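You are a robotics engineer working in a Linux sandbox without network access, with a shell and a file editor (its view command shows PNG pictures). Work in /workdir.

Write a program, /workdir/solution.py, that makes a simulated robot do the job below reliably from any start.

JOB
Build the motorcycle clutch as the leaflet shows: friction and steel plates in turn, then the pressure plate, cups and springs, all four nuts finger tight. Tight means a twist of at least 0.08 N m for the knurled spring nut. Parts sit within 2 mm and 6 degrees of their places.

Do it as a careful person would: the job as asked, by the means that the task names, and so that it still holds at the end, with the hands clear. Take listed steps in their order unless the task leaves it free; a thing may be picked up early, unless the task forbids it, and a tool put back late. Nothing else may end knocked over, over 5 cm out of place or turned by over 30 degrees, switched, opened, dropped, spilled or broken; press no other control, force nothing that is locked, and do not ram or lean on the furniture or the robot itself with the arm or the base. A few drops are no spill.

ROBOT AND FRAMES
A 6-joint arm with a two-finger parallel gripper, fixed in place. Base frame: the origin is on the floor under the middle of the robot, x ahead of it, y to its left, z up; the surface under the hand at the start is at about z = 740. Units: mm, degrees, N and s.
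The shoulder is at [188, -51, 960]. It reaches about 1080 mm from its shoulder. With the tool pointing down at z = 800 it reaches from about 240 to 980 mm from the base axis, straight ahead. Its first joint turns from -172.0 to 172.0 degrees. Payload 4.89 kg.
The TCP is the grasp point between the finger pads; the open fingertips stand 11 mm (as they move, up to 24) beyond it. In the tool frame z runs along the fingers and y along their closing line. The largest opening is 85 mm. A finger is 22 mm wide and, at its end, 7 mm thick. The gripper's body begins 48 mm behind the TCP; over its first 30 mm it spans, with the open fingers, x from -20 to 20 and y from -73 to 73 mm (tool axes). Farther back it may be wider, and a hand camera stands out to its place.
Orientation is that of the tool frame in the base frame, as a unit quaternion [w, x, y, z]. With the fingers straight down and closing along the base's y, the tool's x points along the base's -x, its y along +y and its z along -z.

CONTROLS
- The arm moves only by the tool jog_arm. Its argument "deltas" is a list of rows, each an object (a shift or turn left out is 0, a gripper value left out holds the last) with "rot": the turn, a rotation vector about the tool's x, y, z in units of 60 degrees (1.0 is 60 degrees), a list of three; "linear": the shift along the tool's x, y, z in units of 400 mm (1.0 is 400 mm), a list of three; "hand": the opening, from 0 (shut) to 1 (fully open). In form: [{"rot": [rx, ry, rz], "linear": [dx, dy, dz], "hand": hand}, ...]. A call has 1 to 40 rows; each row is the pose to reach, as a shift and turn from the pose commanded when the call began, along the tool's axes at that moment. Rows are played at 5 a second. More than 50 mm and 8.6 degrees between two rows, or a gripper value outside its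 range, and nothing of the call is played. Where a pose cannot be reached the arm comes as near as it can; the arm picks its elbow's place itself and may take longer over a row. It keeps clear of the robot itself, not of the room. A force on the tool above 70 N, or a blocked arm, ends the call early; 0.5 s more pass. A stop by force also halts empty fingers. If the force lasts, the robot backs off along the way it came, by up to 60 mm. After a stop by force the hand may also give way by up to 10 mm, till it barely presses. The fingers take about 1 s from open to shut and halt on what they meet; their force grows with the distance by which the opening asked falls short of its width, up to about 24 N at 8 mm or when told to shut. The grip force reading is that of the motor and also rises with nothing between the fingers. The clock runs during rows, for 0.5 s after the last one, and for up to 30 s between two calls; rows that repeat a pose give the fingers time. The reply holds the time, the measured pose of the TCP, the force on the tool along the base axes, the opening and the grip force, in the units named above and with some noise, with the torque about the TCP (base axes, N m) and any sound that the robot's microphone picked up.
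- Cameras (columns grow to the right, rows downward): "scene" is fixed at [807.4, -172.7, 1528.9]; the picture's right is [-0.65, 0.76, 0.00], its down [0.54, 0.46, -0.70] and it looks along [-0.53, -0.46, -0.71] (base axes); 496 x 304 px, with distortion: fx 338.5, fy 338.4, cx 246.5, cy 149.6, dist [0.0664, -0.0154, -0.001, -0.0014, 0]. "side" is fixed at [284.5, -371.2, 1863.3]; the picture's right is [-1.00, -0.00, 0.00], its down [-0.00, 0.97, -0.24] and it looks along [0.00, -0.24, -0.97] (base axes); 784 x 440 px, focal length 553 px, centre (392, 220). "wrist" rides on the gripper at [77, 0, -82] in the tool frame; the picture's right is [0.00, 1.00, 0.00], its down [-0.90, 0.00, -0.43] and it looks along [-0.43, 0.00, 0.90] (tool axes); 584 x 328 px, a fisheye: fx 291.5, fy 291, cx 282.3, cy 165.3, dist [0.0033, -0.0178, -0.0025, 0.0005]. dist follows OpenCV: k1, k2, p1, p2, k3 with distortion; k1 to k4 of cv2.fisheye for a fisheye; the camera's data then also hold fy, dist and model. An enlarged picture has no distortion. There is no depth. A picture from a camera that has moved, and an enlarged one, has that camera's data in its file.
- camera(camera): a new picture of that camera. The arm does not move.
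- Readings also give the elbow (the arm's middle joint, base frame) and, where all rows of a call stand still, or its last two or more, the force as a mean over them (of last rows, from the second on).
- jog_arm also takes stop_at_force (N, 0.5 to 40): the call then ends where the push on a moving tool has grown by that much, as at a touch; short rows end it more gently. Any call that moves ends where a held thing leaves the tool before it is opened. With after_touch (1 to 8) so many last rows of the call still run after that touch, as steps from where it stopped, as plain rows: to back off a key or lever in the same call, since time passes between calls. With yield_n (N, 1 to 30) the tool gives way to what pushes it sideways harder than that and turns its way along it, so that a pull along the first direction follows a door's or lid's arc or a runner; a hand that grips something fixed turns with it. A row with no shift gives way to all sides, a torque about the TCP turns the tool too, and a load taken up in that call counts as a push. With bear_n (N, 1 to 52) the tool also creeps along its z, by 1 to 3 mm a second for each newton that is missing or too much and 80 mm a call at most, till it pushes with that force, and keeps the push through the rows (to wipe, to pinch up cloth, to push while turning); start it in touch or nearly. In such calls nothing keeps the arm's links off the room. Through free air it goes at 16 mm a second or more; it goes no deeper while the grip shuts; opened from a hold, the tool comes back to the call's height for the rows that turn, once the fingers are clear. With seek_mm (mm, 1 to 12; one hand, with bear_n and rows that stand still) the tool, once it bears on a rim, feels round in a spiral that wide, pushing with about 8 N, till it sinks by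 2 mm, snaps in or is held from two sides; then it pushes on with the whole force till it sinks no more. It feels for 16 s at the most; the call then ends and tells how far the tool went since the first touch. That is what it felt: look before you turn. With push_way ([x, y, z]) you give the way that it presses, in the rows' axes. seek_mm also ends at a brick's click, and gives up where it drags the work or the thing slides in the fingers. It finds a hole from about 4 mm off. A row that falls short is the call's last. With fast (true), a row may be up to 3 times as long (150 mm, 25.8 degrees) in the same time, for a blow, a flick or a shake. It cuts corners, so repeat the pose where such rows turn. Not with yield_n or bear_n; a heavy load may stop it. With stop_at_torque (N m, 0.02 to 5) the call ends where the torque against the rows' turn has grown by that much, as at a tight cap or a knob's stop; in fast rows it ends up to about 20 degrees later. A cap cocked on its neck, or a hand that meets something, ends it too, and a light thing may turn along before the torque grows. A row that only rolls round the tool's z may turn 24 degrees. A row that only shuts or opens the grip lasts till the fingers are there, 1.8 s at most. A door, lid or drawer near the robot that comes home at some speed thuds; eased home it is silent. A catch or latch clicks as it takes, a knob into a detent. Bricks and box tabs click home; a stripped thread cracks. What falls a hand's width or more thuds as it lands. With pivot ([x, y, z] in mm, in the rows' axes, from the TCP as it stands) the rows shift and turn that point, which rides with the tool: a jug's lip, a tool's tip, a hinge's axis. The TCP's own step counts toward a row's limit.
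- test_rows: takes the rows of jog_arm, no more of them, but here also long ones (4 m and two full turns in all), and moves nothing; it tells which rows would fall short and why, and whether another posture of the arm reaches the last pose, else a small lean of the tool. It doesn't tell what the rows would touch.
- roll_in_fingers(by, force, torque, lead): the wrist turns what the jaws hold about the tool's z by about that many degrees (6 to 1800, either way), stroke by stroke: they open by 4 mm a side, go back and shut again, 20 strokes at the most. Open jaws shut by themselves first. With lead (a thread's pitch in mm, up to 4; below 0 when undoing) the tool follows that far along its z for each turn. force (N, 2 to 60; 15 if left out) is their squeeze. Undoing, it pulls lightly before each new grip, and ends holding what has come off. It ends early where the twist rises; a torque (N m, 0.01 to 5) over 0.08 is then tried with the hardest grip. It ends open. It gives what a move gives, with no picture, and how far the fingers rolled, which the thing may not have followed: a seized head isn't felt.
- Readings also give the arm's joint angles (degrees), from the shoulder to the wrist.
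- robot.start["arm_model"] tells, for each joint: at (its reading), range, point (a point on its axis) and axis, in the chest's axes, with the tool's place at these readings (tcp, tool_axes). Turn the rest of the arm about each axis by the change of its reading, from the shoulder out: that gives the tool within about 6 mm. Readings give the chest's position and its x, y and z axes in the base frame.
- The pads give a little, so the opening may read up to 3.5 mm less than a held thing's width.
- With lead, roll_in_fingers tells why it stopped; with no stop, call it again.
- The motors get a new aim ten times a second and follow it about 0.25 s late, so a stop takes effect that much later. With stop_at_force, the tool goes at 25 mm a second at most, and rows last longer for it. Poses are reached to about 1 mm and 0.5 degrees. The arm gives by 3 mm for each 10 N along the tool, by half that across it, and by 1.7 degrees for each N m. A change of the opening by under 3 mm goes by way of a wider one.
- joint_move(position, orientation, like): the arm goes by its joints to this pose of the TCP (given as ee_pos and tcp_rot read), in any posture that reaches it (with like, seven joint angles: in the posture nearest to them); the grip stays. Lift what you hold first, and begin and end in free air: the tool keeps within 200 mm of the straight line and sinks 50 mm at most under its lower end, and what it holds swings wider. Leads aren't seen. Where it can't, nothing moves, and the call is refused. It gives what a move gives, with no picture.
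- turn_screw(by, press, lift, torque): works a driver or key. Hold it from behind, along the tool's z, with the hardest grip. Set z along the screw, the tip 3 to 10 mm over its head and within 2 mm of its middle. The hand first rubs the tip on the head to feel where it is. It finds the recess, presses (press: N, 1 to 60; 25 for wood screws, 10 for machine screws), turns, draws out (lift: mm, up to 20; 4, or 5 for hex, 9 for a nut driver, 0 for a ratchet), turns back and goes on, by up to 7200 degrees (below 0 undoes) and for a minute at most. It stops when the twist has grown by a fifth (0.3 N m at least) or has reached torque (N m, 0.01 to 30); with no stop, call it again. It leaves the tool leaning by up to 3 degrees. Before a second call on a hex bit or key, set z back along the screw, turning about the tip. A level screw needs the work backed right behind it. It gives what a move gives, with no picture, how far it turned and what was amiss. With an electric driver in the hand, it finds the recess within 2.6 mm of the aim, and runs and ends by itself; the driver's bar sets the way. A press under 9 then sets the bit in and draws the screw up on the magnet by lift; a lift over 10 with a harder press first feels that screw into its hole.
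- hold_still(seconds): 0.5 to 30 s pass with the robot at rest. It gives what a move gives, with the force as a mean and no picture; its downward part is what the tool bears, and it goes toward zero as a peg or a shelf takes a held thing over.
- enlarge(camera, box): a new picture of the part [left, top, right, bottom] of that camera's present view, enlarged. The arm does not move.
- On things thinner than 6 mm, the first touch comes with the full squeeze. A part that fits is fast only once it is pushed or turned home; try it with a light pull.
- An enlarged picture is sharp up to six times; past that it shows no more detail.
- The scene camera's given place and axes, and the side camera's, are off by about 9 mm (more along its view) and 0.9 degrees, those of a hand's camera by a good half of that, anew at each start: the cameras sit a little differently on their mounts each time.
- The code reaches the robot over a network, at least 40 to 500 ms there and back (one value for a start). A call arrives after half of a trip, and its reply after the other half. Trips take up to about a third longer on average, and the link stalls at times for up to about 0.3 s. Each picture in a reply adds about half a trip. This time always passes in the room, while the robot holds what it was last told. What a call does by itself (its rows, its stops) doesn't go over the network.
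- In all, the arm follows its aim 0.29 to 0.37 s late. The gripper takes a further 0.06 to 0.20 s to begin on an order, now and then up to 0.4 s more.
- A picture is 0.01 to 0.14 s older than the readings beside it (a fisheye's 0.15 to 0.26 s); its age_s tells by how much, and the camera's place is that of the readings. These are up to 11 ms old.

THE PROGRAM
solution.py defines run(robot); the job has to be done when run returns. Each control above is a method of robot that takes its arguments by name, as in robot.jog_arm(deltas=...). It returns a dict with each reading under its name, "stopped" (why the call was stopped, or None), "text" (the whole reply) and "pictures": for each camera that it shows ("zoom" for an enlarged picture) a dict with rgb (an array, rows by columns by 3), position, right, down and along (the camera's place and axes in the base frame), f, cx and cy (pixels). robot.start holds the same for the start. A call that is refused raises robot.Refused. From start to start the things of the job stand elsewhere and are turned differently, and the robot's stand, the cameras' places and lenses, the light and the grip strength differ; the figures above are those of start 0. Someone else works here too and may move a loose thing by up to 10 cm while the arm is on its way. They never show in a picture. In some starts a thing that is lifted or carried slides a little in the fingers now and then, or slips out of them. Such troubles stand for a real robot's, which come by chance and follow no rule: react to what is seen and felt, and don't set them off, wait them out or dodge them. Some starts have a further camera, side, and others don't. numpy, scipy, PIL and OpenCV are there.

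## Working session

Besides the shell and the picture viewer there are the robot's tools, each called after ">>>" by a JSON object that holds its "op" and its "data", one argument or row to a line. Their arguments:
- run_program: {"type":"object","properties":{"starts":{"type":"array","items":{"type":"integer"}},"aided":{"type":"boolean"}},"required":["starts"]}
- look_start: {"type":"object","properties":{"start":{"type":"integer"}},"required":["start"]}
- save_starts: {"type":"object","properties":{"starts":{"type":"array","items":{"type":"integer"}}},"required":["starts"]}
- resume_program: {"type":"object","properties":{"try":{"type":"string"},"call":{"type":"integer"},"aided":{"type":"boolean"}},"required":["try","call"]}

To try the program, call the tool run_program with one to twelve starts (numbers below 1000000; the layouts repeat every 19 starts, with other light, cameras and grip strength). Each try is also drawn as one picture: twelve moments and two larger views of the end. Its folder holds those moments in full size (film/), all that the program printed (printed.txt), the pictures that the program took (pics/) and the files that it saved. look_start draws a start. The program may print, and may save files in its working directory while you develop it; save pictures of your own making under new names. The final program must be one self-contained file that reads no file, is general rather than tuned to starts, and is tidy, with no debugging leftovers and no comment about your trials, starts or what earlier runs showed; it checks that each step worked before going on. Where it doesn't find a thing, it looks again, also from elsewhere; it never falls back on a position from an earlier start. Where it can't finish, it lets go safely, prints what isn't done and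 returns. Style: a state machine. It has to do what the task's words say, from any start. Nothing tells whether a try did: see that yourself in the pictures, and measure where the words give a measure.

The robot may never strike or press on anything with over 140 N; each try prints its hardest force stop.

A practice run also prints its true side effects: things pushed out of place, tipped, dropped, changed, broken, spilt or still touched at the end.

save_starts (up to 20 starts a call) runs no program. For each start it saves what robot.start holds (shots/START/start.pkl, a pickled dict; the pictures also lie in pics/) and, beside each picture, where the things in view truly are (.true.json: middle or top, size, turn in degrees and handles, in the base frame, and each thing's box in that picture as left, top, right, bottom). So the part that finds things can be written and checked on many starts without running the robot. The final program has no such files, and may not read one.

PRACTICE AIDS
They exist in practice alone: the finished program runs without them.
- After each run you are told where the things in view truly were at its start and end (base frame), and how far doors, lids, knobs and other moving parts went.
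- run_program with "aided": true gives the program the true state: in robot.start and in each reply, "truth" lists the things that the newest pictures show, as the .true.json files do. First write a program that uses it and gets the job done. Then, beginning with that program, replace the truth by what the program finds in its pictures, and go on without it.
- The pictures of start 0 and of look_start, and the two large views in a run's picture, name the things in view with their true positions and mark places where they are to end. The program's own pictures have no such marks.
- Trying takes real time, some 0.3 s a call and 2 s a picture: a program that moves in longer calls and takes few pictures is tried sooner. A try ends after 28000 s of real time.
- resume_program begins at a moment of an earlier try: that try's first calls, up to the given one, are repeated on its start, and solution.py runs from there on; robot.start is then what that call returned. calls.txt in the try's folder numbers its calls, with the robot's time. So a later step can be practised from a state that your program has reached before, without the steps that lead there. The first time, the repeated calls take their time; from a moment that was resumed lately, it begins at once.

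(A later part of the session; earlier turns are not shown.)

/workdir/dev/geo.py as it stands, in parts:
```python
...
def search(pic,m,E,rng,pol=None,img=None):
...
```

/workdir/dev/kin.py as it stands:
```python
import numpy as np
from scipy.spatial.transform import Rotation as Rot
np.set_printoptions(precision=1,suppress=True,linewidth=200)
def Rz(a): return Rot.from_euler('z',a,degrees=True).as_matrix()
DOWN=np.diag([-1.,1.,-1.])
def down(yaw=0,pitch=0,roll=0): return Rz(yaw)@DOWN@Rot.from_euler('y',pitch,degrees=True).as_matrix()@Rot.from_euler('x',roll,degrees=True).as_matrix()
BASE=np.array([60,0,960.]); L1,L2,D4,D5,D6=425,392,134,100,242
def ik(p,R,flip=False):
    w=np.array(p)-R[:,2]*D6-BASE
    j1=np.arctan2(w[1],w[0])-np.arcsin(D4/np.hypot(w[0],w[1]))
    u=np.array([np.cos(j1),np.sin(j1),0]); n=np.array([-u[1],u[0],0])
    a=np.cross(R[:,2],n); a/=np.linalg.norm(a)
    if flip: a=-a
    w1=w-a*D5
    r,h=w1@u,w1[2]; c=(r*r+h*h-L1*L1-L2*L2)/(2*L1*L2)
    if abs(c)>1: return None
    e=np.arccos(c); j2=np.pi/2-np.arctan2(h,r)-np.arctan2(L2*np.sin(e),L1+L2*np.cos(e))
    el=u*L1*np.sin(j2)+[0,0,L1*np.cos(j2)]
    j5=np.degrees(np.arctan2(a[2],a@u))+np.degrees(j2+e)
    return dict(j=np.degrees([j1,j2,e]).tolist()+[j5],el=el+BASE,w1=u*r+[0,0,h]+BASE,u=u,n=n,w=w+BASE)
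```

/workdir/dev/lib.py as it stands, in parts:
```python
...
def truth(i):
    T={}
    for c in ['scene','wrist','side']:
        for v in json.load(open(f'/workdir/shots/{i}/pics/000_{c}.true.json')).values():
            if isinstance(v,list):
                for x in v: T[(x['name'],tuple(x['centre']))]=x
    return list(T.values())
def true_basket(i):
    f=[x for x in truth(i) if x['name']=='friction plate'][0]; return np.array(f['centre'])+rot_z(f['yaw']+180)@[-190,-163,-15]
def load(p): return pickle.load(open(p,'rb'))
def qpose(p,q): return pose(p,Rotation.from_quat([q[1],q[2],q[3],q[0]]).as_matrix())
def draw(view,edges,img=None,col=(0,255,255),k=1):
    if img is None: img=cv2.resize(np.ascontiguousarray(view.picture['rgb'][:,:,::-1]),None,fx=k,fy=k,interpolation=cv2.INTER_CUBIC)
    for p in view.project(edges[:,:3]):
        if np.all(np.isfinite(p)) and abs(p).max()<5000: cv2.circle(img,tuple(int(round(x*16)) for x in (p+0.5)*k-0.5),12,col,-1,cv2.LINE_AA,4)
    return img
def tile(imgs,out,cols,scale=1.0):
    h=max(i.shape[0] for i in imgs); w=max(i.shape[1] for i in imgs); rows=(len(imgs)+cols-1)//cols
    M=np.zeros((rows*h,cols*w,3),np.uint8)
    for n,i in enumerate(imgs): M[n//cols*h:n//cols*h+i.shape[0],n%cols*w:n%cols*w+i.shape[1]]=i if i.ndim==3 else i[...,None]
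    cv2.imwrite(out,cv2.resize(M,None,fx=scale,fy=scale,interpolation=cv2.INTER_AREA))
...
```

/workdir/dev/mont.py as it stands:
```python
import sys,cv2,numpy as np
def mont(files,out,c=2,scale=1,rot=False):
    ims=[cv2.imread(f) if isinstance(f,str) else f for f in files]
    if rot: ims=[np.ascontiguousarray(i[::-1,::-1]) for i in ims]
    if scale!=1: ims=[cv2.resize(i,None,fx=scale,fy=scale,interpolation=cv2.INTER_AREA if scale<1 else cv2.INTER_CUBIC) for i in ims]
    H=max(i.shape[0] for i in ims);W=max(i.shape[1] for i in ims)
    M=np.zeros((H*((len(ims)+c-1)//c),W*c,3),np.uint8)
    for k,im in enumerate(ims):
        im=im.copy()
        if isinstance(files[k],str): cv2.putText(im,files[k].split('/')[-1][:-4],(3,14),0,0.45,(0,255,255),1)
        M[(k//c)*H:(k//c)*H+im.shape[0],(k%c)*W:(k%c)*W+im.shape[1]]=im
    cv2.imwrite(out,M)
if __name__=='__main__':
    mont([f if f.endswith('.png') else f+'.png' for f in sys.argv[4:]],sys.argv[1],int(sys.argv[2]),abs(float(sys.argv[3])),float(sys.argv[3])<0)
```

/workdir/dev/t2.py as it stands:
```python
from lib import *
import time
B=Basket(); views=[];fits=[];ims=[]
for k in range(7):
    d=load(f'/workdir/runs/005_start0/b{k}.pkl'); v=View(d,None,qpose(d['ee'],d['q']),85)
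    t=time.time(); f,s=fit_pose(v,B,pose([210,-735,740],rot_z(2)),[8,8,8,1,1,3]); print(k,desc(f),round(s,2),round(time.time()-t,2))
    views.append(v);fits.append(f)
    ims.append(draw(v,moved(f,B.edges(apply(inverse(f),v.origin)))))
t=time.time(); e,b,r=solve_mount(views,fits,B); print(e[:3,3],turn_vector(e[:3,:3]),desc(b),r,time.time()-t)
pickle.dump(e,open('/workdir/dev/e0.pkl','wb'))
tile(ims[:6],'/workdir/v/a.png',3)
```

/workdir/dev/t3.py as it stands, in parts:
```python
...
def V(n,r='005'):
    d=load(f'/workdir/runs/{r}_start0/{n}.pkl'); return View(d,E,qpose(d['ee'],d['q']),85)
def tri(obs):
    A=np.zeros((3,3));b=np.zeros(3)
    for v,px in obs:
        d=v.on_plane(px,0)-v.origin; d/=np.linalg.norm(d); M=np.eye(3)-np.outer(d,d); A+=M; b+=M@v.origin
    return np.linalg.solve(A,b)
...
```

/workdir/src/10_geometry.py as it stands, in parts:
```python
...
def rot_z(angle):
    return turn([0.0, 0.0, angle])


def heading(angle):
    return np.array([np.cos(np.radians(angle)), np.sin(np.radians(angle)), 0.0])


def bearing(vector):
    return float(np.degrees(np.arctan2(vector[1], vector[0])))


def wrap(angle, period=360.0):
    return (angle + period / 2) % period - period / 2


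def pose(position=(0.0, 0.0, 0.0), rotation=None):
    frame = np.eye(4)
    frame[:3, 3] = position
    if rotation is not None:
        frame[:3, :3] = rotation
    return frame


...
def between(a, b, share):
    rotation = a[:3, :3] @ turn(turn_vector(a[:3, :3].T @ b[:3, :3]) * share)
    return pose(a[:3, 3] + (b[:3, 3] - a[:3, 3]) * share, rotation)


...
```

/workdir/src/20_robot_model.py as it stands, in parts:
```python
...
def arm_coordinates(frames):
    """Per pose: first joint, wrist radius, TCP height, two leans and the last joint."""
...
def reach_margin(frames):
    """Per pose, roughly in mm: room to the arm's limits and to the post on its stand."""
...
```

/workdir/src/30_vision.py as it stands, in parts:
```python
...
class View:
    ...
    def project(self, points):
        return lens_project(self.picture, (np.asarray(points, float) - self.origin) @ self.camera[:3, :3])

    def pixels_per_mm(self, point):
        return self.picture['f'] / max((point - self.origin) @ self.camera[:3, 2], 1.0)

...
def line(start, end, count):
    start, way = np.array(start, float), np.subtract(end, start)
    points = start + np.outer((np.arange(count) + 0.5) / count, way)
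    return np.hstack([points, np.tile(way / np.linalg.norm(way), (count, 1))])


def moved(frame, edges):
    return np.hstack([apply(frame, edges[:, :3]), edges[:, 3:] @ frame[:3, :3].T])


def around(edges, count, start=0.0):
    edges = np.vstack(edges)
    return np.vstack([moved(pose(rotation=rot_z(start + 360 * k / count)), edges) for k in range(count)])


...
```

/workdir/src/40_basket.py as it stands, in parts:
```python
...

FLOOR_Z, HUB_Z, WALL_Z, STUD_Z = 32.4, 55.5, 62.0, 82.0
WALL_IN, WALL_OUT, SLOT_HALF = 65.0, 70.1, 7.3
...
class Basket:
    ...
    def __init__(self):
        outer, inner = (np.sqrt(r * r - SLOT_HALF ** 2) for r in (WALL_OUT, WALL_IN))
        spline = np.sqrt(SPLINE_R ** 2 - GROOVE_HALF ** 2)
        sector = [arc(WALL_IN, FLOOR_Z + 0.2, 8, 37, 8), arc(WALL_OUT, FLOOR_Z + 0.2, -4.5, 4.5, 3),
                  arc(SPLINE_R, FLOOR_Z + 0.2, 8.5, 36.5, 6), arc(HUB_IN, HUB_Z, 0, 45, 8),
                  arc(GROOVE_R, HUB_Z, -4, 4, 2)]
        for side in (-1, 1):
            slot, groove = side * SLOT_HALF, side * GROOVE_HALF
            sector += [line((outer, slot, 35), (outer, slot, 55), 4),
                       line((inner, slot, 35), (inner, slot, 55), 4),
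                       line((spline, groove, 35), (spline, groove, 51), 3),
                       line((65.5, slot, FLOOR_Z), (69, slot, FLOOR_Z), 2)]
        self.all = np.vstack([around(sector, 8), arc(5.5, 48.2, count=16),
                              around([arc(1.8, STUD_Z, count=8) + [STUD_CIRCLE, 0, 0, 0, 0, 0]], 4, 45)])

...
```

View /workdir/v/a.png

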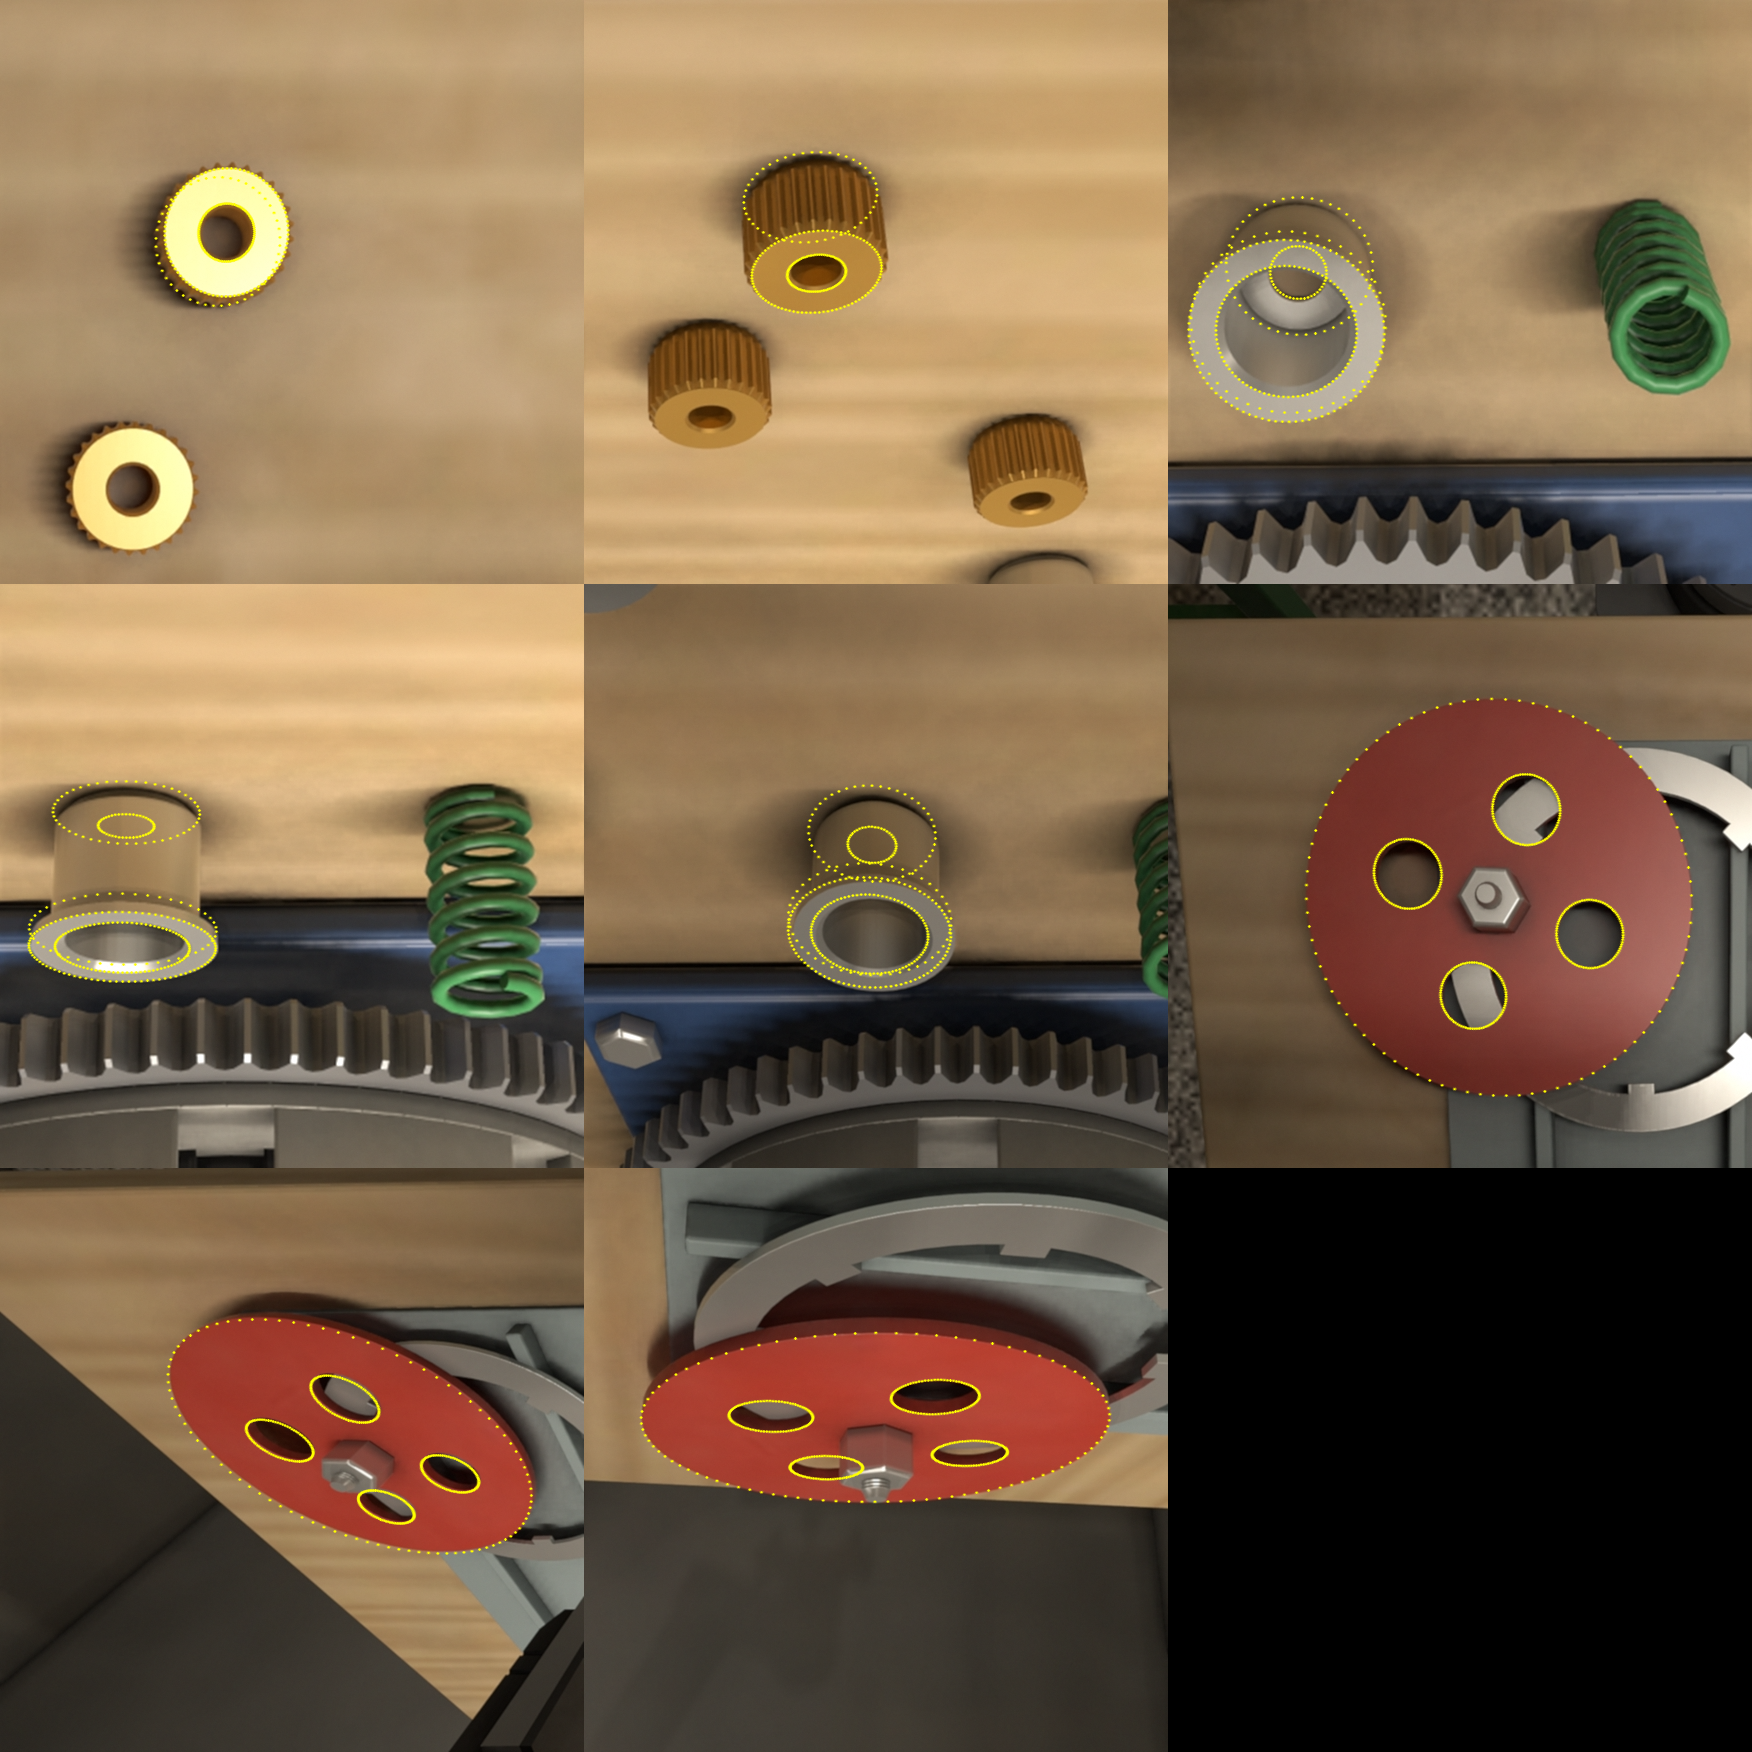

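```bash
cd /workdir && python3 - <<'EOF'
s=open('src/40_basket.py').read()
s=s.replace("FLOOR_Z, HUB_Z, WALL_Z, STUD_Z = 32.4, 55.5, 62.0, 82.0","FLOOR_Z, HUB_Z, WALL_Z, STUD_Z = 32.0, 55.1, 61.6, 81.6")
s=s.replace("arc(5.5, 48.2, count=16)","arc(5.5, 47.8, count=16)")
open('src/40_basket.py','w').write(s)
EOF
cd dev && python3 t2.py | tail -1 && cat > t4.py <<'EOF'
from t3 import *
Z=740.1
def crop(v,eds,c,rad,k=3):
    img=draw(v,np.vstack(eds),k=k); p=v.project(np.array(c))*k; h=int(rad*v.pixels_per_mm(np.array(c))*k)
    M=np.array([[292/h,0,292-p[0]*292/h],[0,292/h,292-p[1]*292/h]])
    return cv2.warpAffine(img,M,(584,584),flags=cv2.INTER_CUBIC)
ims=[]
o=[191.66,-634.89,Z,0,0,0]
for n in ('c_top2','c_side'):
    ims.append(crop(V(n),[arc(r,z,count=40)+o for r,z in [(12.95,20.2),(9.3,20.2),(13,18.5),(10.25,0.5),(8.5,19.4),(8.5,2),(4,2)]],[191.7,-634.9,750],19))
vs=[V('c_top2'),V('c_side')]
c=tri([(vs[0],(501,335)),(vs[1],(488,411))]); print('spring',c)
o=[c[0],c[1],Z,0,0,0]
for v in vs: ims.append(crop(v,[arc(r,z,count=40)+o for r,z in [(7.8,29),(5.5,29),(7.8,1)]],[c[0],c[1],755],20))
o=[237.33,-501.98,Z,0,0,0]
ims.append(crop(V('n_side'),[arc(r,z,count=40)+o for r,z in [(8.47,12.3),(3.83,12.3),(9.2,11.3),(9.2,1),(3.2,11.6)]],[237.3,-502,746],14))
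ims.append(crop(V('n_top'),[arc(r,z,count=40)+o for r,z in [(8.47,12.3),(3.83,12.3),(9.2,11.3),(3.2,0.6)]],[237.3,-502,746],14))
P=pose([-199.77,-563.7,755],rot_z(26.6))
def hexa(af,z,a0): return around([line((af/2,-af/2*0.577,z),(af/2,af/2*0.577,z),6)],6,a0)
for v in [V('p_top','004'),V('p1'),V('p2')]:
    ims.append(crop(v,[moved(P,e) for e in [hexa(19,5,0),hexa(19,16,0),arc(3,22,count=16)]+[arc(10.85,0,count=30)+[*(30.85*heading(45+90*k)),0,0,0] for k in range(4)]],[-200,-563.7,767],25))
tile(ims,'/workdir/v/a.png',3)
EOF
python3 t4.py
```

```text
[ 0.11 -0.71  8.61] [-0.23  0.08  0.81] (204.6 -740.1 740.1 y-0.1 t0.0) 0.3720976441525592 0.26046013832092285
spring [ 241.52 -631.67  769.05]
```

View /workdir/v/a.png

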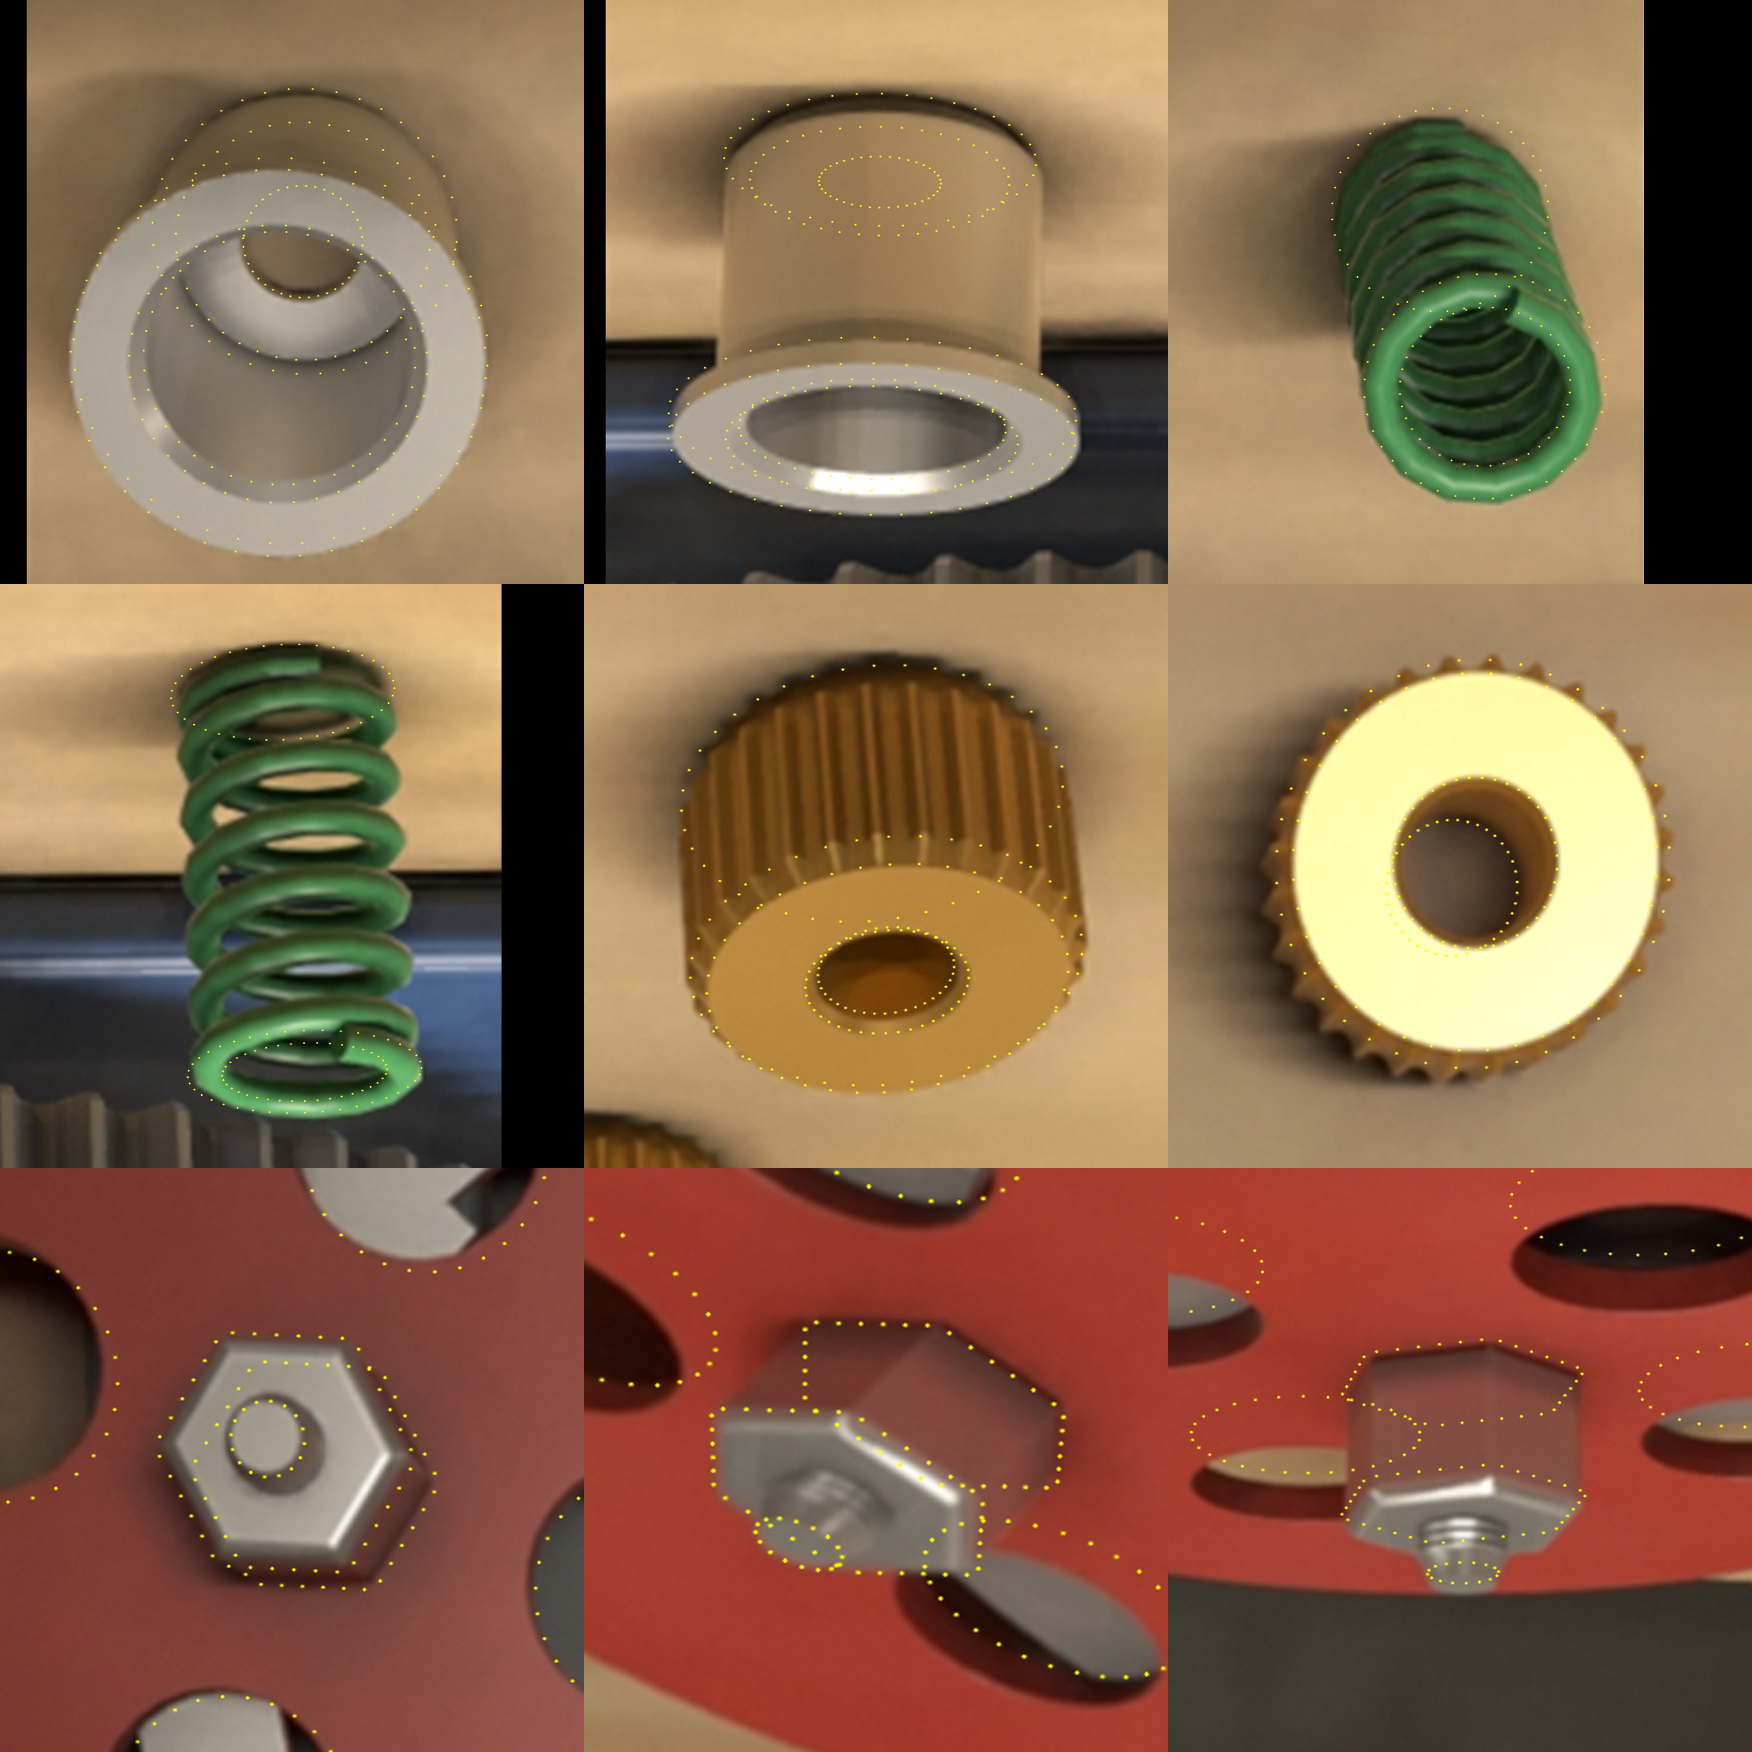

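```bash
cd /workdir/dev && cat k2.py; cat > t5.py <<'EOF'
from lib import *
for i in range(19):
    s=load(f'/workdir/shots/{i}/start.pkl'); T=qpose(s['ee_pos'],s['tcp_rot']); b=true_basket(i)
    f=[x for x in truth(i) if x['name']=='friction plate'][0]
    print(i,s['ee_pos'],np.array(s['joint angles'])[[0,1,6]],arm_coordinates(T)[0].round(0),reach_margin(T).round(0),'basket',b.round(0),round(wrap(f['yaw']+180)),round(bearing(b)+90),np.round(s['chest position']),list(s['pictures']))
d=load('/workdir/runs/008_start0/body.pkl'); print(type(d),len(d)); print(d[:2] if isinstance(d,list) else list(d.items())[:2])
EOF
python3 t5.py; cat ../runs/008_start0/solution.py | tail -30
```

```text
from kin import *
import pickle,re,glob
out=pickle.load(open(sorted(glob.glob('../runs/*/body.pkl'))[-1],'rb'))
POST=np.array([-97,-168.])
def seg(a,b):
    a=a[:2];b=b[:2];t=np.clip((POST-a)@(b-a)/((b-a)@(b-a)),0,1); return np.linalg.norm(a+t*(b-a)-POST),t
for ps,t in out:
    m=re.search(r'row (\d+): ([^;]*); short by ([\d.]+) mm',t)
    if not m: print('   ok',ik(*ps[-1])['j'][:1],ps[-1][0]); continue
    k=int(m[1])-1
    if k==0: print('first',t); continue
    f=1-float(m[3])/np.linalg.norm(ps[k][0]-ps[k-1][0])
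    p=ps[k-1][0]+(ps[k][0]-ps[k-1][0])*f; R=ps[k-1][1]@Rot.from_rotvec(Rot.from_matrix(ps[k-1][1].T@ps[k][1]).as_rotvec()*f).as_matrix()
    s=ik(p,R); n=s['n']
    d,tt=seg(s['el']+7*n,s['w1']+7*n)
    print(k,p,np.array(s['j']),'fore %.0f t %.2f z %.0f  elbow %.0f upper %.0f'%(d,tt,s['el'][2]+tt*(s['w1'][2]-s['el'][2]),seg(s['el']+7*n,s['el']+138*n)[0],seg(BASE+138*n,s['el']+138*n)[0]), m[2][-10:])
0 [-20.8, -560.0, 1045.8] [-111.9    9.3 -111.9] [-112.  550. 1046.   -0.    0. -112.] [-22.] basket [ 205. -740.  740.] 0 15 [ -0.   0. 960.] ['scene', 'wrist', 'side']
1 [305.1, -512.8, 1053.7] [-78.1   9.4 -78.1] [ -78.  552. 1054.    0.    0.  -78.] [83.] basket [ 255. -590.  740.] 0 23 [ -0.  -0. 960.] ['scene', 'wrist', 'side']
2 [-148.8, -761.7, 990.7] [-115.1   42.7 -115.1] [-115.  778.  991.   -0.    0. -115.] [2.] basket [ 205. -740.  740.] 0 15 [ -0.   0. 960.] ['scene', 'wrist', 'side']
3 [431.1, -192.9, 1076.9] [-46.1 -12.5 -46.1] [ -46.  396. 1077.    0.   -0.  -46.] [125.] basket [ 255. -640.  740.] 0 22 [ -0.  -0. 960.] ['scene', 'wrist', 'side']
4 [-105.5, -768.8, 990.8] [-112.    42.1 -111.9] [-112.  775.  991.   -0.    0. -112.] [12.] basket [ 205. -690.  740.] 0 17 [ -0.  -0. 960.] ['scene', 'wrist', 'side']
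5 [537.9, -284.2, 1097.1] [-44.7   6.7 -44.7] [ -45.  540. 1097.    0.    0.  -45.] [139.] basket [ 355. -740.  740.] 0 26 [ -0.  -0. 960.] ['scene', 'wrist', 'side']
6 [257.2, -534.5, 1081.4] [-83.3   8.9 -83.3] [ -83.  554. 1081.    0.    0.  -83.] [70.] basket [ 155. -690.  740.] 0 13 [ -0.   0. 960.] ['scene', 'wrist', 'side']
7 [493.0, 292.9, 1031.0] [19.2  4.  19.2] [  19.  505. 1031.    0.    0.   19.] [157.] basket [ 774. -273.  740.] 45 71 [  0.   0. 960.] ['scene', 'wrist', 'side']
8 [480.6, -244.5, 1079.7] [-46.2  -2.6 -46.2] [ -46.  468. 1080.    0.    0.  -46.] [126.] basket [ 305. -740.  740.] 0 22 [  0.  -0. 960.] ['scene', 'wrist', 'side']
9 [183.5, -542.4, 1072.9] [-91.1   7.3 -91.1] [ -91.  540. 1073.   -0.    0.  -91.] [49.] basket [ 355. -740.  740.] 0 26 [ -0.   0. 960.] ['scene', 'wrist', 'side']
10 [427.7, -420.8, 1023.8] [-62.7   9.1 -62.7] [ -63.  543. 1024.    0.    0.  -63.] [116.] basket [ 305. -690.  740.] 0 24 [  0.  -0. 960.] ['scene', 'wrist', 'side']
11 [486.7, -172.9, 1013.5] [-38.9  -4.  -38.9] [ -39.  440. 1014.    0.    0.  -39.] [128.] basket [ 255. -740.  740.] 0 19 [ -0.   0. 960.] ['scene', 'wrist', 'side']
12 [535.5, -265.5, 1045.9] [-43.4   6.4 -43.4] [ -43.  528. 1046.    0.    0.  -43.] [139.] basket [ 305. -740.  740.] 0 22 [ -0.  -0. 960.] ['scene', 'wrist', 'side']
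13 [392.3, -249.9, 1102.1] [-55.8 -13.3 -55.8] [ -56.  394. 1102.    0.    0.  -56.] [119.] basket [ 598. -378.  740.] 45 58 [  0.   0. 960.] ['scene', 'wrist', 'side']
14 [357.8, -302.1, 1070.3] [-63.8 -11.4 -63.8] [ -64.  402. 1070.    0.    0.  -64.] [110.] basket [ 305. -640.  740.] 0 25 [  0.   0. 960.] ['scene', 'wrist', 'side']
15 [-256.8, -732.0, 1120.4] [-123.1   47.  -123.1] [-123.  786. 1120.   -0.    0. -123.] [-6.] basket [ 205. -740.  740.] 0 15 [  0.   0. 960.] ['scene', 'wrist', 'side']
16 [567.5, -32.7, 1033.7] [-18.9   1.9 -19. ] [ -19.  491. 1034.    0.    0.  -19.] [140.] basket [640. 355. 740.] 90 119 [ -0.   0. 960.] ['scene', 'wrist', 'side']
17 [154.4, -433.5, 1078.6] [-95.3  -8.7 -95.3] [ -95.  423. 1079.   -0.    0.  -95.] [36.] basket [ 155. -740.  740.] 0 12 [ -0.   0. 960.] ['scene', 'wrist', 'side']
18 [306.5, -553.2, 1098.0] [-78.8  13.6 -78.8] [ -79.  591. 1098.    0.    0.  -79.] [83.] basket [ 305. -690.  740.] 0 24 [  0.   0. 960.] ['scene', 'wrist', 'side']
<class 'list'> 56
[([(array([ 167.34, -310.54,  765.  ]), array([[ 0.09,  1.  ,  0.  ],
       [ 1.  , -0.09,  0.  ],
       [ 0.  ,  0.  , -1.  ]])), (array([ 117.44, -323.51,  765.  ]), array([[ 0.24,  0.97,  0.  ],
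       [ 0.97, -0.24,  0.  ],
       [ 0.  ,  0.  , -1.  ]])), (array([  66.13, -328.51,  765.  ]), array([[ 0.39,  0.92,  0.  ],
       [ 0.92, -0.39,  0.  ],
       [ 0.  ,  0.  , -1.  ]])), (array([  14.66, -325.42,  765.  ]), array([[ 0.53,  0.85,  0.  ],
       [ 0.85, -0.53,  0.  ],
       [ 0.  ,  0.  , -1.  ]]))], "would fall short: row 3, 4 (row 3: the arm would meet the robot's body; short by 35.0 mm and 6.0 degrees; no clear posture reaches the last pose from here; it does with the tool turned by [16.0, 25.0, 0.0] degrees about the base axes)"), ([(array([ 160.37, -390.23,  765.  ]), array([[ 0.09,  1.  ,  0.  ],
       [ 1.  , -0.09,  0.  ],
       [ 0.  ,  0.  , -1.  ]])), (array([  98.09, -401.13,  765.  ]), array([[ 0.24,  0.97,  0.  ],
       [ 0.97, -0.24,  0.  ],
       [ 0.  ,  0.  , -1.  ]])), (array([  34.87, -402.15,  765.  ]), array([[ 0.39,  0.92,  0.  ],
       [ 0.92, -0.39,  0.  ],
       [ 0.  ,  0.  , -1.  ]])), (array([ -27.73, -393.27,  765.  ]), array([[ 0.53,  0.85,  0.  ],
       [ 0.85, -0.53,  0.  ],
       [ 0.  ,  0.  , -1.  ]]))], "would fall short: row 3, 4 (row 3: the arm would meet the robot's body; short by 28.0 mm and 4.0 degrees; no clear posture reaches the last pose from here; it does with the tool turned by [16.0, 25.0, 0.0] degrees about the base axes)")]
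    return w
def zoom_at(a,name,P,rad):
    w=wristcam(a); u=proj(w,P)[0]; h=max(25,291*np.arctan(rad/np.linalg.norm(np.array(P)-w['position'])))
    b=[np.clip(u[0]-h,0,560),np.clip(u[1]-h,0,300),np.clip(u[0]+h,24,584),np.clip(u[1]+h,28,328)]
    return a.zoom(name,b)
def aim(P,dist,yaw,pitch):
    R=down(yaw,pitch); along=R@CAMR[:,2]
    return np.array(P)-along*dist-R@CAMP,R
import re
def test(a,poses):
    rows=[{'linear':list(a.R.T@(np.array(p)-a.p)/400),'rot':list(Rot.from_matrix(a.R.T@R).as_rotvec(degrees=True)/60),'hand':1} for p,R in poses]
    return a.r.test_rows(deltas=rows)['text']
def pose(j1,rad,z,pitch):
    u=Rz(j1)[:,0]; n=Rz(j1)[:,1]; R=down(j1,pitch); w=np.array([60,0,0])+u*rad+n*134
    p=w+R[:,2]*242; p[2]=z; return p,R
def run(robot):
    a=A(robot)
    a.go([205,-650,950],down(-90))
    out=[]
    def T(ps):
        t=test(a,ps); out.append((ps,t)); print(t)
    for z in (765,830,900,1000):
        for rad in (300,380,460,540,620,680):
            T([pose(-95,rad,z,0),pose(-104,rad,z,0),pose(-113,rad,z,0),pose(-122,rad,z,0)])
    for z,pitch in ((765,0),(765,28),(850,28),(950,10),(1050,0)):
        for j1 in (-112,-118,-124,-130,-136,-142):
            T([pose(-95,800,z,pitch),pose((j1-95)/2,800,z,pitch),pose(j1,800,z,pitch),pose(j1,600,z,pitch)])
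    for z in (765,900):
        T([pose(-95,800,z,0),pose(-115,800,z,0),pose(-135,800,z,0),pose(-145,800,z,0),pose(-155,800,z,0)])
    pickle.dump(out,open('body.pkl','wb'))
```

```bash
cd /workdir/dev && cat > t6.py <<'EOF'
from lib import *
import re
for ps,t in load('/workdir/runs/008_start0/body.pkl'):
    m=re.search(r'row (\d+): ([^;]*); short by ([\d.]+) mm',t)
    if not m: F=pose(*ps[-1]); print('   ok',arm_coordinates(F)[0][:4].round(0),reach_margin(F).round(0)); continue
    k=int(m[1])-1
    if k==0: print('first',t[:100]); continue
    f=1-float(m[3])/np.linalg.norm(ps[k][0]-ps[k-1][0])
    F=between(pose(*ps[k-1]),pose(*ps[k]),f); print(arm_coordinates(F)[0][:4].round(0),reach_margin(F).round(0),m[2][-12:],end=' | ')
print()
for i in range(19):
    s=load(f'/workdir/shots/{i}/start.pkl'); print(i,[np.round(j['point']).tolist() for j in s['arm_model']['joints'][:2]] if 'joints' in s['arm_model'] else s['arm_model']); 
    if i>2: break
EOF
python3 t6.py | cut -c1-3500
```

```text
[-107.  299.  765.   -0.] [-4.] robot's body | [-109.  379.  765.   -0.] [-12.] robot's body | [-108.  458.  765.   -0.] [-9.] robot's body | [-111.  539.  765.   -0.] [-13.] robot's body | [-114.  619.  765.   -0.] [-13.] robot's body | [-119.  678.  765.   -0.] [-9.] robot's body | [-109.  299.  830.   -0.] [-9.] robot's body | [-108.  379.  830.   -0.] [-7.] robot's body | [-114.  459.  830.   -0.] [-31.] robot's body | [-109.  538.  830.   -0.] [-9.] robot's body | [-112.  619.  830.   -0.] [-13.] robot's body | [-114.  679.  830.   -0.] [-12.] robot's body | [-109.  299.  900.   -0.] [-10.] robot's body | [-107.  379.  900.   -0.] [-2.] robot's body | [-115.  459.  900.   -0.] [-32.] robot's body | [-111.  539.  900.   -0.] [-17.] robot's body | [-110.  618.  900.   -0.] [-12.]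 robot's body | [-113.  680.  900.   -0.] [-13.] robot's body | [-109.  299. 1000.   -0.] [-10.] robot's body | [-106.  379. 1000.   -0.] [-1.] robot's body | [-115.  459. 1000.   -0.] [-32.] robot's body | [-114.  539. 1000.   -0.] [-31.] robot's body | [-108.  618. 1000.   -0.] [-8.] robot's body | [-111.  678. 1000.   -0.] [-13.] robot's body |    ok [-112.  600.  765.   -0.] [-7.]
[-118.  672.  765.   -0.] [-10.] robot's body | [-124.  720.  765.   -0.] [-7.] robot's body | [-130.  743.  765.   -0.] [-6.] robot's body | [-136.  748.  765.   -0.] [-5.] robot's body | [-142.  738.  765.   -0.] [-3.] robot's body |    ok [-112.  600.  765.  -28.] [-8.]
[-118.  677.  765.  -28.] [-10.] robot's body | [-124.  722.  765.  -28.] [-7.] robot's body | [-130.  745.  765.  -28.] [-5.] robot's body | [-136.  750.  765.  -28.] [-4.] robot's body | [-142.  740.  765.  -28.] [-3.] robot's body | [-112.  638.  850.  -28.] [-13.] robot's body | [-118.  734.  850.  -28.] [-8.] robot's body | [-124.  770.  850.  -28.] [-5.] robot's body | [-130.  788.  850.  -28.] [-3.] robot's body | [-136.  791.  850.  -28.] [-3.] robot's body | [-129.  785.  850.  -28.] [-3.] robot's body | [-112.  692.  950.  -10.] [-13.] robot's body | [-118.  775.  950.  -10.] [-7.] robot's body | [-122.  797.  950.  -10.] [-5.] robot's body | [-121.  791.  950.  -10.] [-5.] robot's body | [-121.  791.  950.  -10.] [-5.] robot's body | [-121.  793.  950.  -10.] [-5.] robot's body | [-112.  711. 1050.   -0.] [-12.] robot's body | [-118.  782. 1050.   -0.] [-6.] robot's body | [-122.  796. 1050.   -0.] [-6.] robot's body | [-120.  791. 1050.   -0.] [-5.] robot's body | [-120.  791. 1050.   -0.] [-5.] robot's body | [-121.  794. 1050.   -0.] [-5.] robot's body |    ok [-155.  800.  765.   -0.] [-65.]
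[-123.  788.  900.   -0.] [-5.] robot's body | 
0 {'at': [-111.9, 9.29, 0.0, 94.28, 103.58, 90.02, -111.9], 'range': [[-170.0, 170.0], [-95.0, 112.0], [0.0, 0.0], [2.0, 164.0], [-66.0, 273.0], [-170.0, 170.0], [-175.0, 175.0]], 'point': [[60.0, 0.0, 0.0], [188.0, -51.5, 0.0], [188.0, -51.5, 0.0], [40.9, -66.2, 419.4], [-101.2, -419.8, 327.5], [16.6, -467.2, 327.5], [-20.7, -560.0, 227.5]], 'axis': [[0.0, 0.0, 1.0], [0.9278, -0.373, 0.0], [0.0, 0.0, 0.0], [0.9278, -0.373, 0.0], [-0.9278, 0.373, 0.0], [0.373, 0.9278, -0.0003], [-0.0005, -0.0001, -1.0]], 'slides': [False, False, False, False, False, False, False], 'tcp': [-20.8, -560.0, 85.5], 'tool_axes': [[-1.0, 0.0, 0.0005], [0.0, 1.0, -0.0001], [-0.0005, -0.0001, -1.0]]}
1 {'at': [-78.1, 9.39, 0.0, 92.94, 102.33, 90.0, -78.1], 'range': [[-170.0, 170.0], [-95.0, 112.0], [0.0, 0.0], [2.0, 164.0], [-66.0, 273.0], [-170.0, 170.0], [-175.0, 175.0]], 'point': [[60.0, 0.0, 0.0], [195.0, 28.4, 0.0], [195.0, 28.4, 0.0], [81.1, -66.4, 419.3], [160.1, -441.1, 335.6], [284.4, -415.0, 335.6], [305.0, -512.8, 235.6]], 'axis': [[0.0, 0.0, 1.0], [0.9785, 0.2062, 0.0], [0.0, 0.0, 0.0], [0.9785, 0.2062, 0.0], [-0.9785, -0.2062, 0.0], [-0.2062, 0.9785, 0.0], [0.0, 0.0, -1.0]], 'slides': [False, False, False, False, False, False, False], 'tcp': [305.0, -512.8, 93.6], 'tool_axes': [[-1.0, 0.0, 0.0], [0.0, 1.0, 0.0], [0.0, 0.0, -1.0]]}
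2 {'at': [-115.1, 42.69, 0.0, 53.1, 95.84, 89.99, -115.07], 'range': [[-170.0, 170.0], [-95.0, 112.0], [0.0, 0.0], [2.0, 164.0], [-66.0, 273.0], [-170.0, 170.0], [-175.0, 175.0]], 'point': [[60.0, 0.0, 0.0], [185.0, -58.5, 0.0], [185.0, -58.5, 0.0], [-55.9, -263.9, 312.4], [-221.3, -617.1, 272.8], [-106.3, -671.0, 272.8], [-148.8, -761.6, 172.8]], 'axis': [[0.0, 0.0, 1.0], [0.9056, -0.4242, 0.0], [0.0, 0.0, 0.0], [0.9056, -0.4242, 0.0], [-0.9056, 0.4242, 0.0], [0.4242, 0.9056, -0.0008], [-0.0001, -0.0008, -1.0]], 'slides': [False, False, False, False, False, False, False], 'tcp': [-148.8, -761.7, 30.8], 'tool_axes': [[-1.0, 0.0005, 0.0001], [0.0005, 1.0, -0.0008], [-0.0001, -0.0008, -1.0]]}
3 {'at': [-46.08, -12.47, 0.0, 110.7, 98.25, 90.08, -46.07], 'range': [[-170.0, 170.0], [-95.0, 112.0], [0.0, 0.0], [2.0, 164.0], [-66.0, 273.0], [-170.0, 170.0], [-175.0, 175.0]], 'point': [[60.0, 0.0, 0.0], [159.4, 95.7, 0.0], [159.4, 95.7, 0.0], [1.4, 71.0, 415.0], [270.5, -208.5, 358.8], [362.0, -120.4, 358.8], [431.3, -192.5, 258.9]], 'axis': [[0.0, 0.0, 1.0], [0.7203, 0.6937, 0.0], [0.0, 0.0, 0.0], [0.7203, 0.6937, 0.0], [-0.7203, -0.6937, 0.0], [-0.6937, 0.7203, -0.0003], [-0.0008, -0.0013, -1.0]], 'slides': [False, False, False, False, False, False, False], 'tcp': [431.1, -192.7, 116.8], 'tool_axes': [[-1.0, 0.0001, 0.0008], [0.0001, 1.0, -0.0013], [-0.0008, -0.0013, -1.0]]}
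```

```bash
cd /workdir && df -h . | tail -1; ls runs/006_start0/pics | head -12; cat runs/006_start0/pics/$(ls runs/006_start0/pics | grep zoom.json | head -1); echo; head -20 runs/006_start0/calls.txt | cut -c1-200; cd dev; python3 - <<'EOF'
from t3 import *
ims=[]
for n,r,c in [('f0','005',[395,-577,757]),('f1','005',[395,-577,757]),('s0','005',[15,-577,755])]:
    v=V(n,r); ims.append(np.ascontiguousarray(v.picture['rgb'][:,:,::-1]))
for n in ['f1_held','s2_held','s2_after']:
    ims.append(np.ascontiguousarray(V(n,'006').picture['rgb'][:,:,::-1]))
tile(ims,'/workdir/v/a.png',3)
EOF
```

```text
/dev/vda        252G  1.7G   80G   3% /
000_scene.json
000_scene.png
000_side.json
000_side.png
000_wrist.json
000_wrist.png
015_zoom.json
015_zoom.png
019_zoom.json
019_zoom.png
025_zoom.json
025_zoom.png
{"position": [318.4, -515.1, 955.3], "right": [-0.0006, 1.0, -0.0041], "down": [0.9016, 0.0024, 0.4324], "along": [0.4324, -0.0034, -0.9016], "f": 331.9, "cx": 500.0, "cy": 268.2, "age_s": 0.243}
1 2.8 s jog_arm
2 5.5 s jog_arm
3 8.5 s jog_arm
4 10.5 s hold_still
5 12.2 s jog_arm
6 13.7 s jog_arm
7 15.2 s jog_arm
8 17.4 s jog_arm
9 20.1 s jog_arm
10 22.0 s jog_arm
11 24.2 s jog_arm
12 24.7 s enlarge
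13 28.0 s jog_arm
14 30.3 s jog_arm
15 30.8 s enlarge
16 33.2 s jog_arm
17 36.0 s jog_arm
18 38.5 s jog_arm
19 39.1 s enlarge
20 41.9 s jog_arm
```

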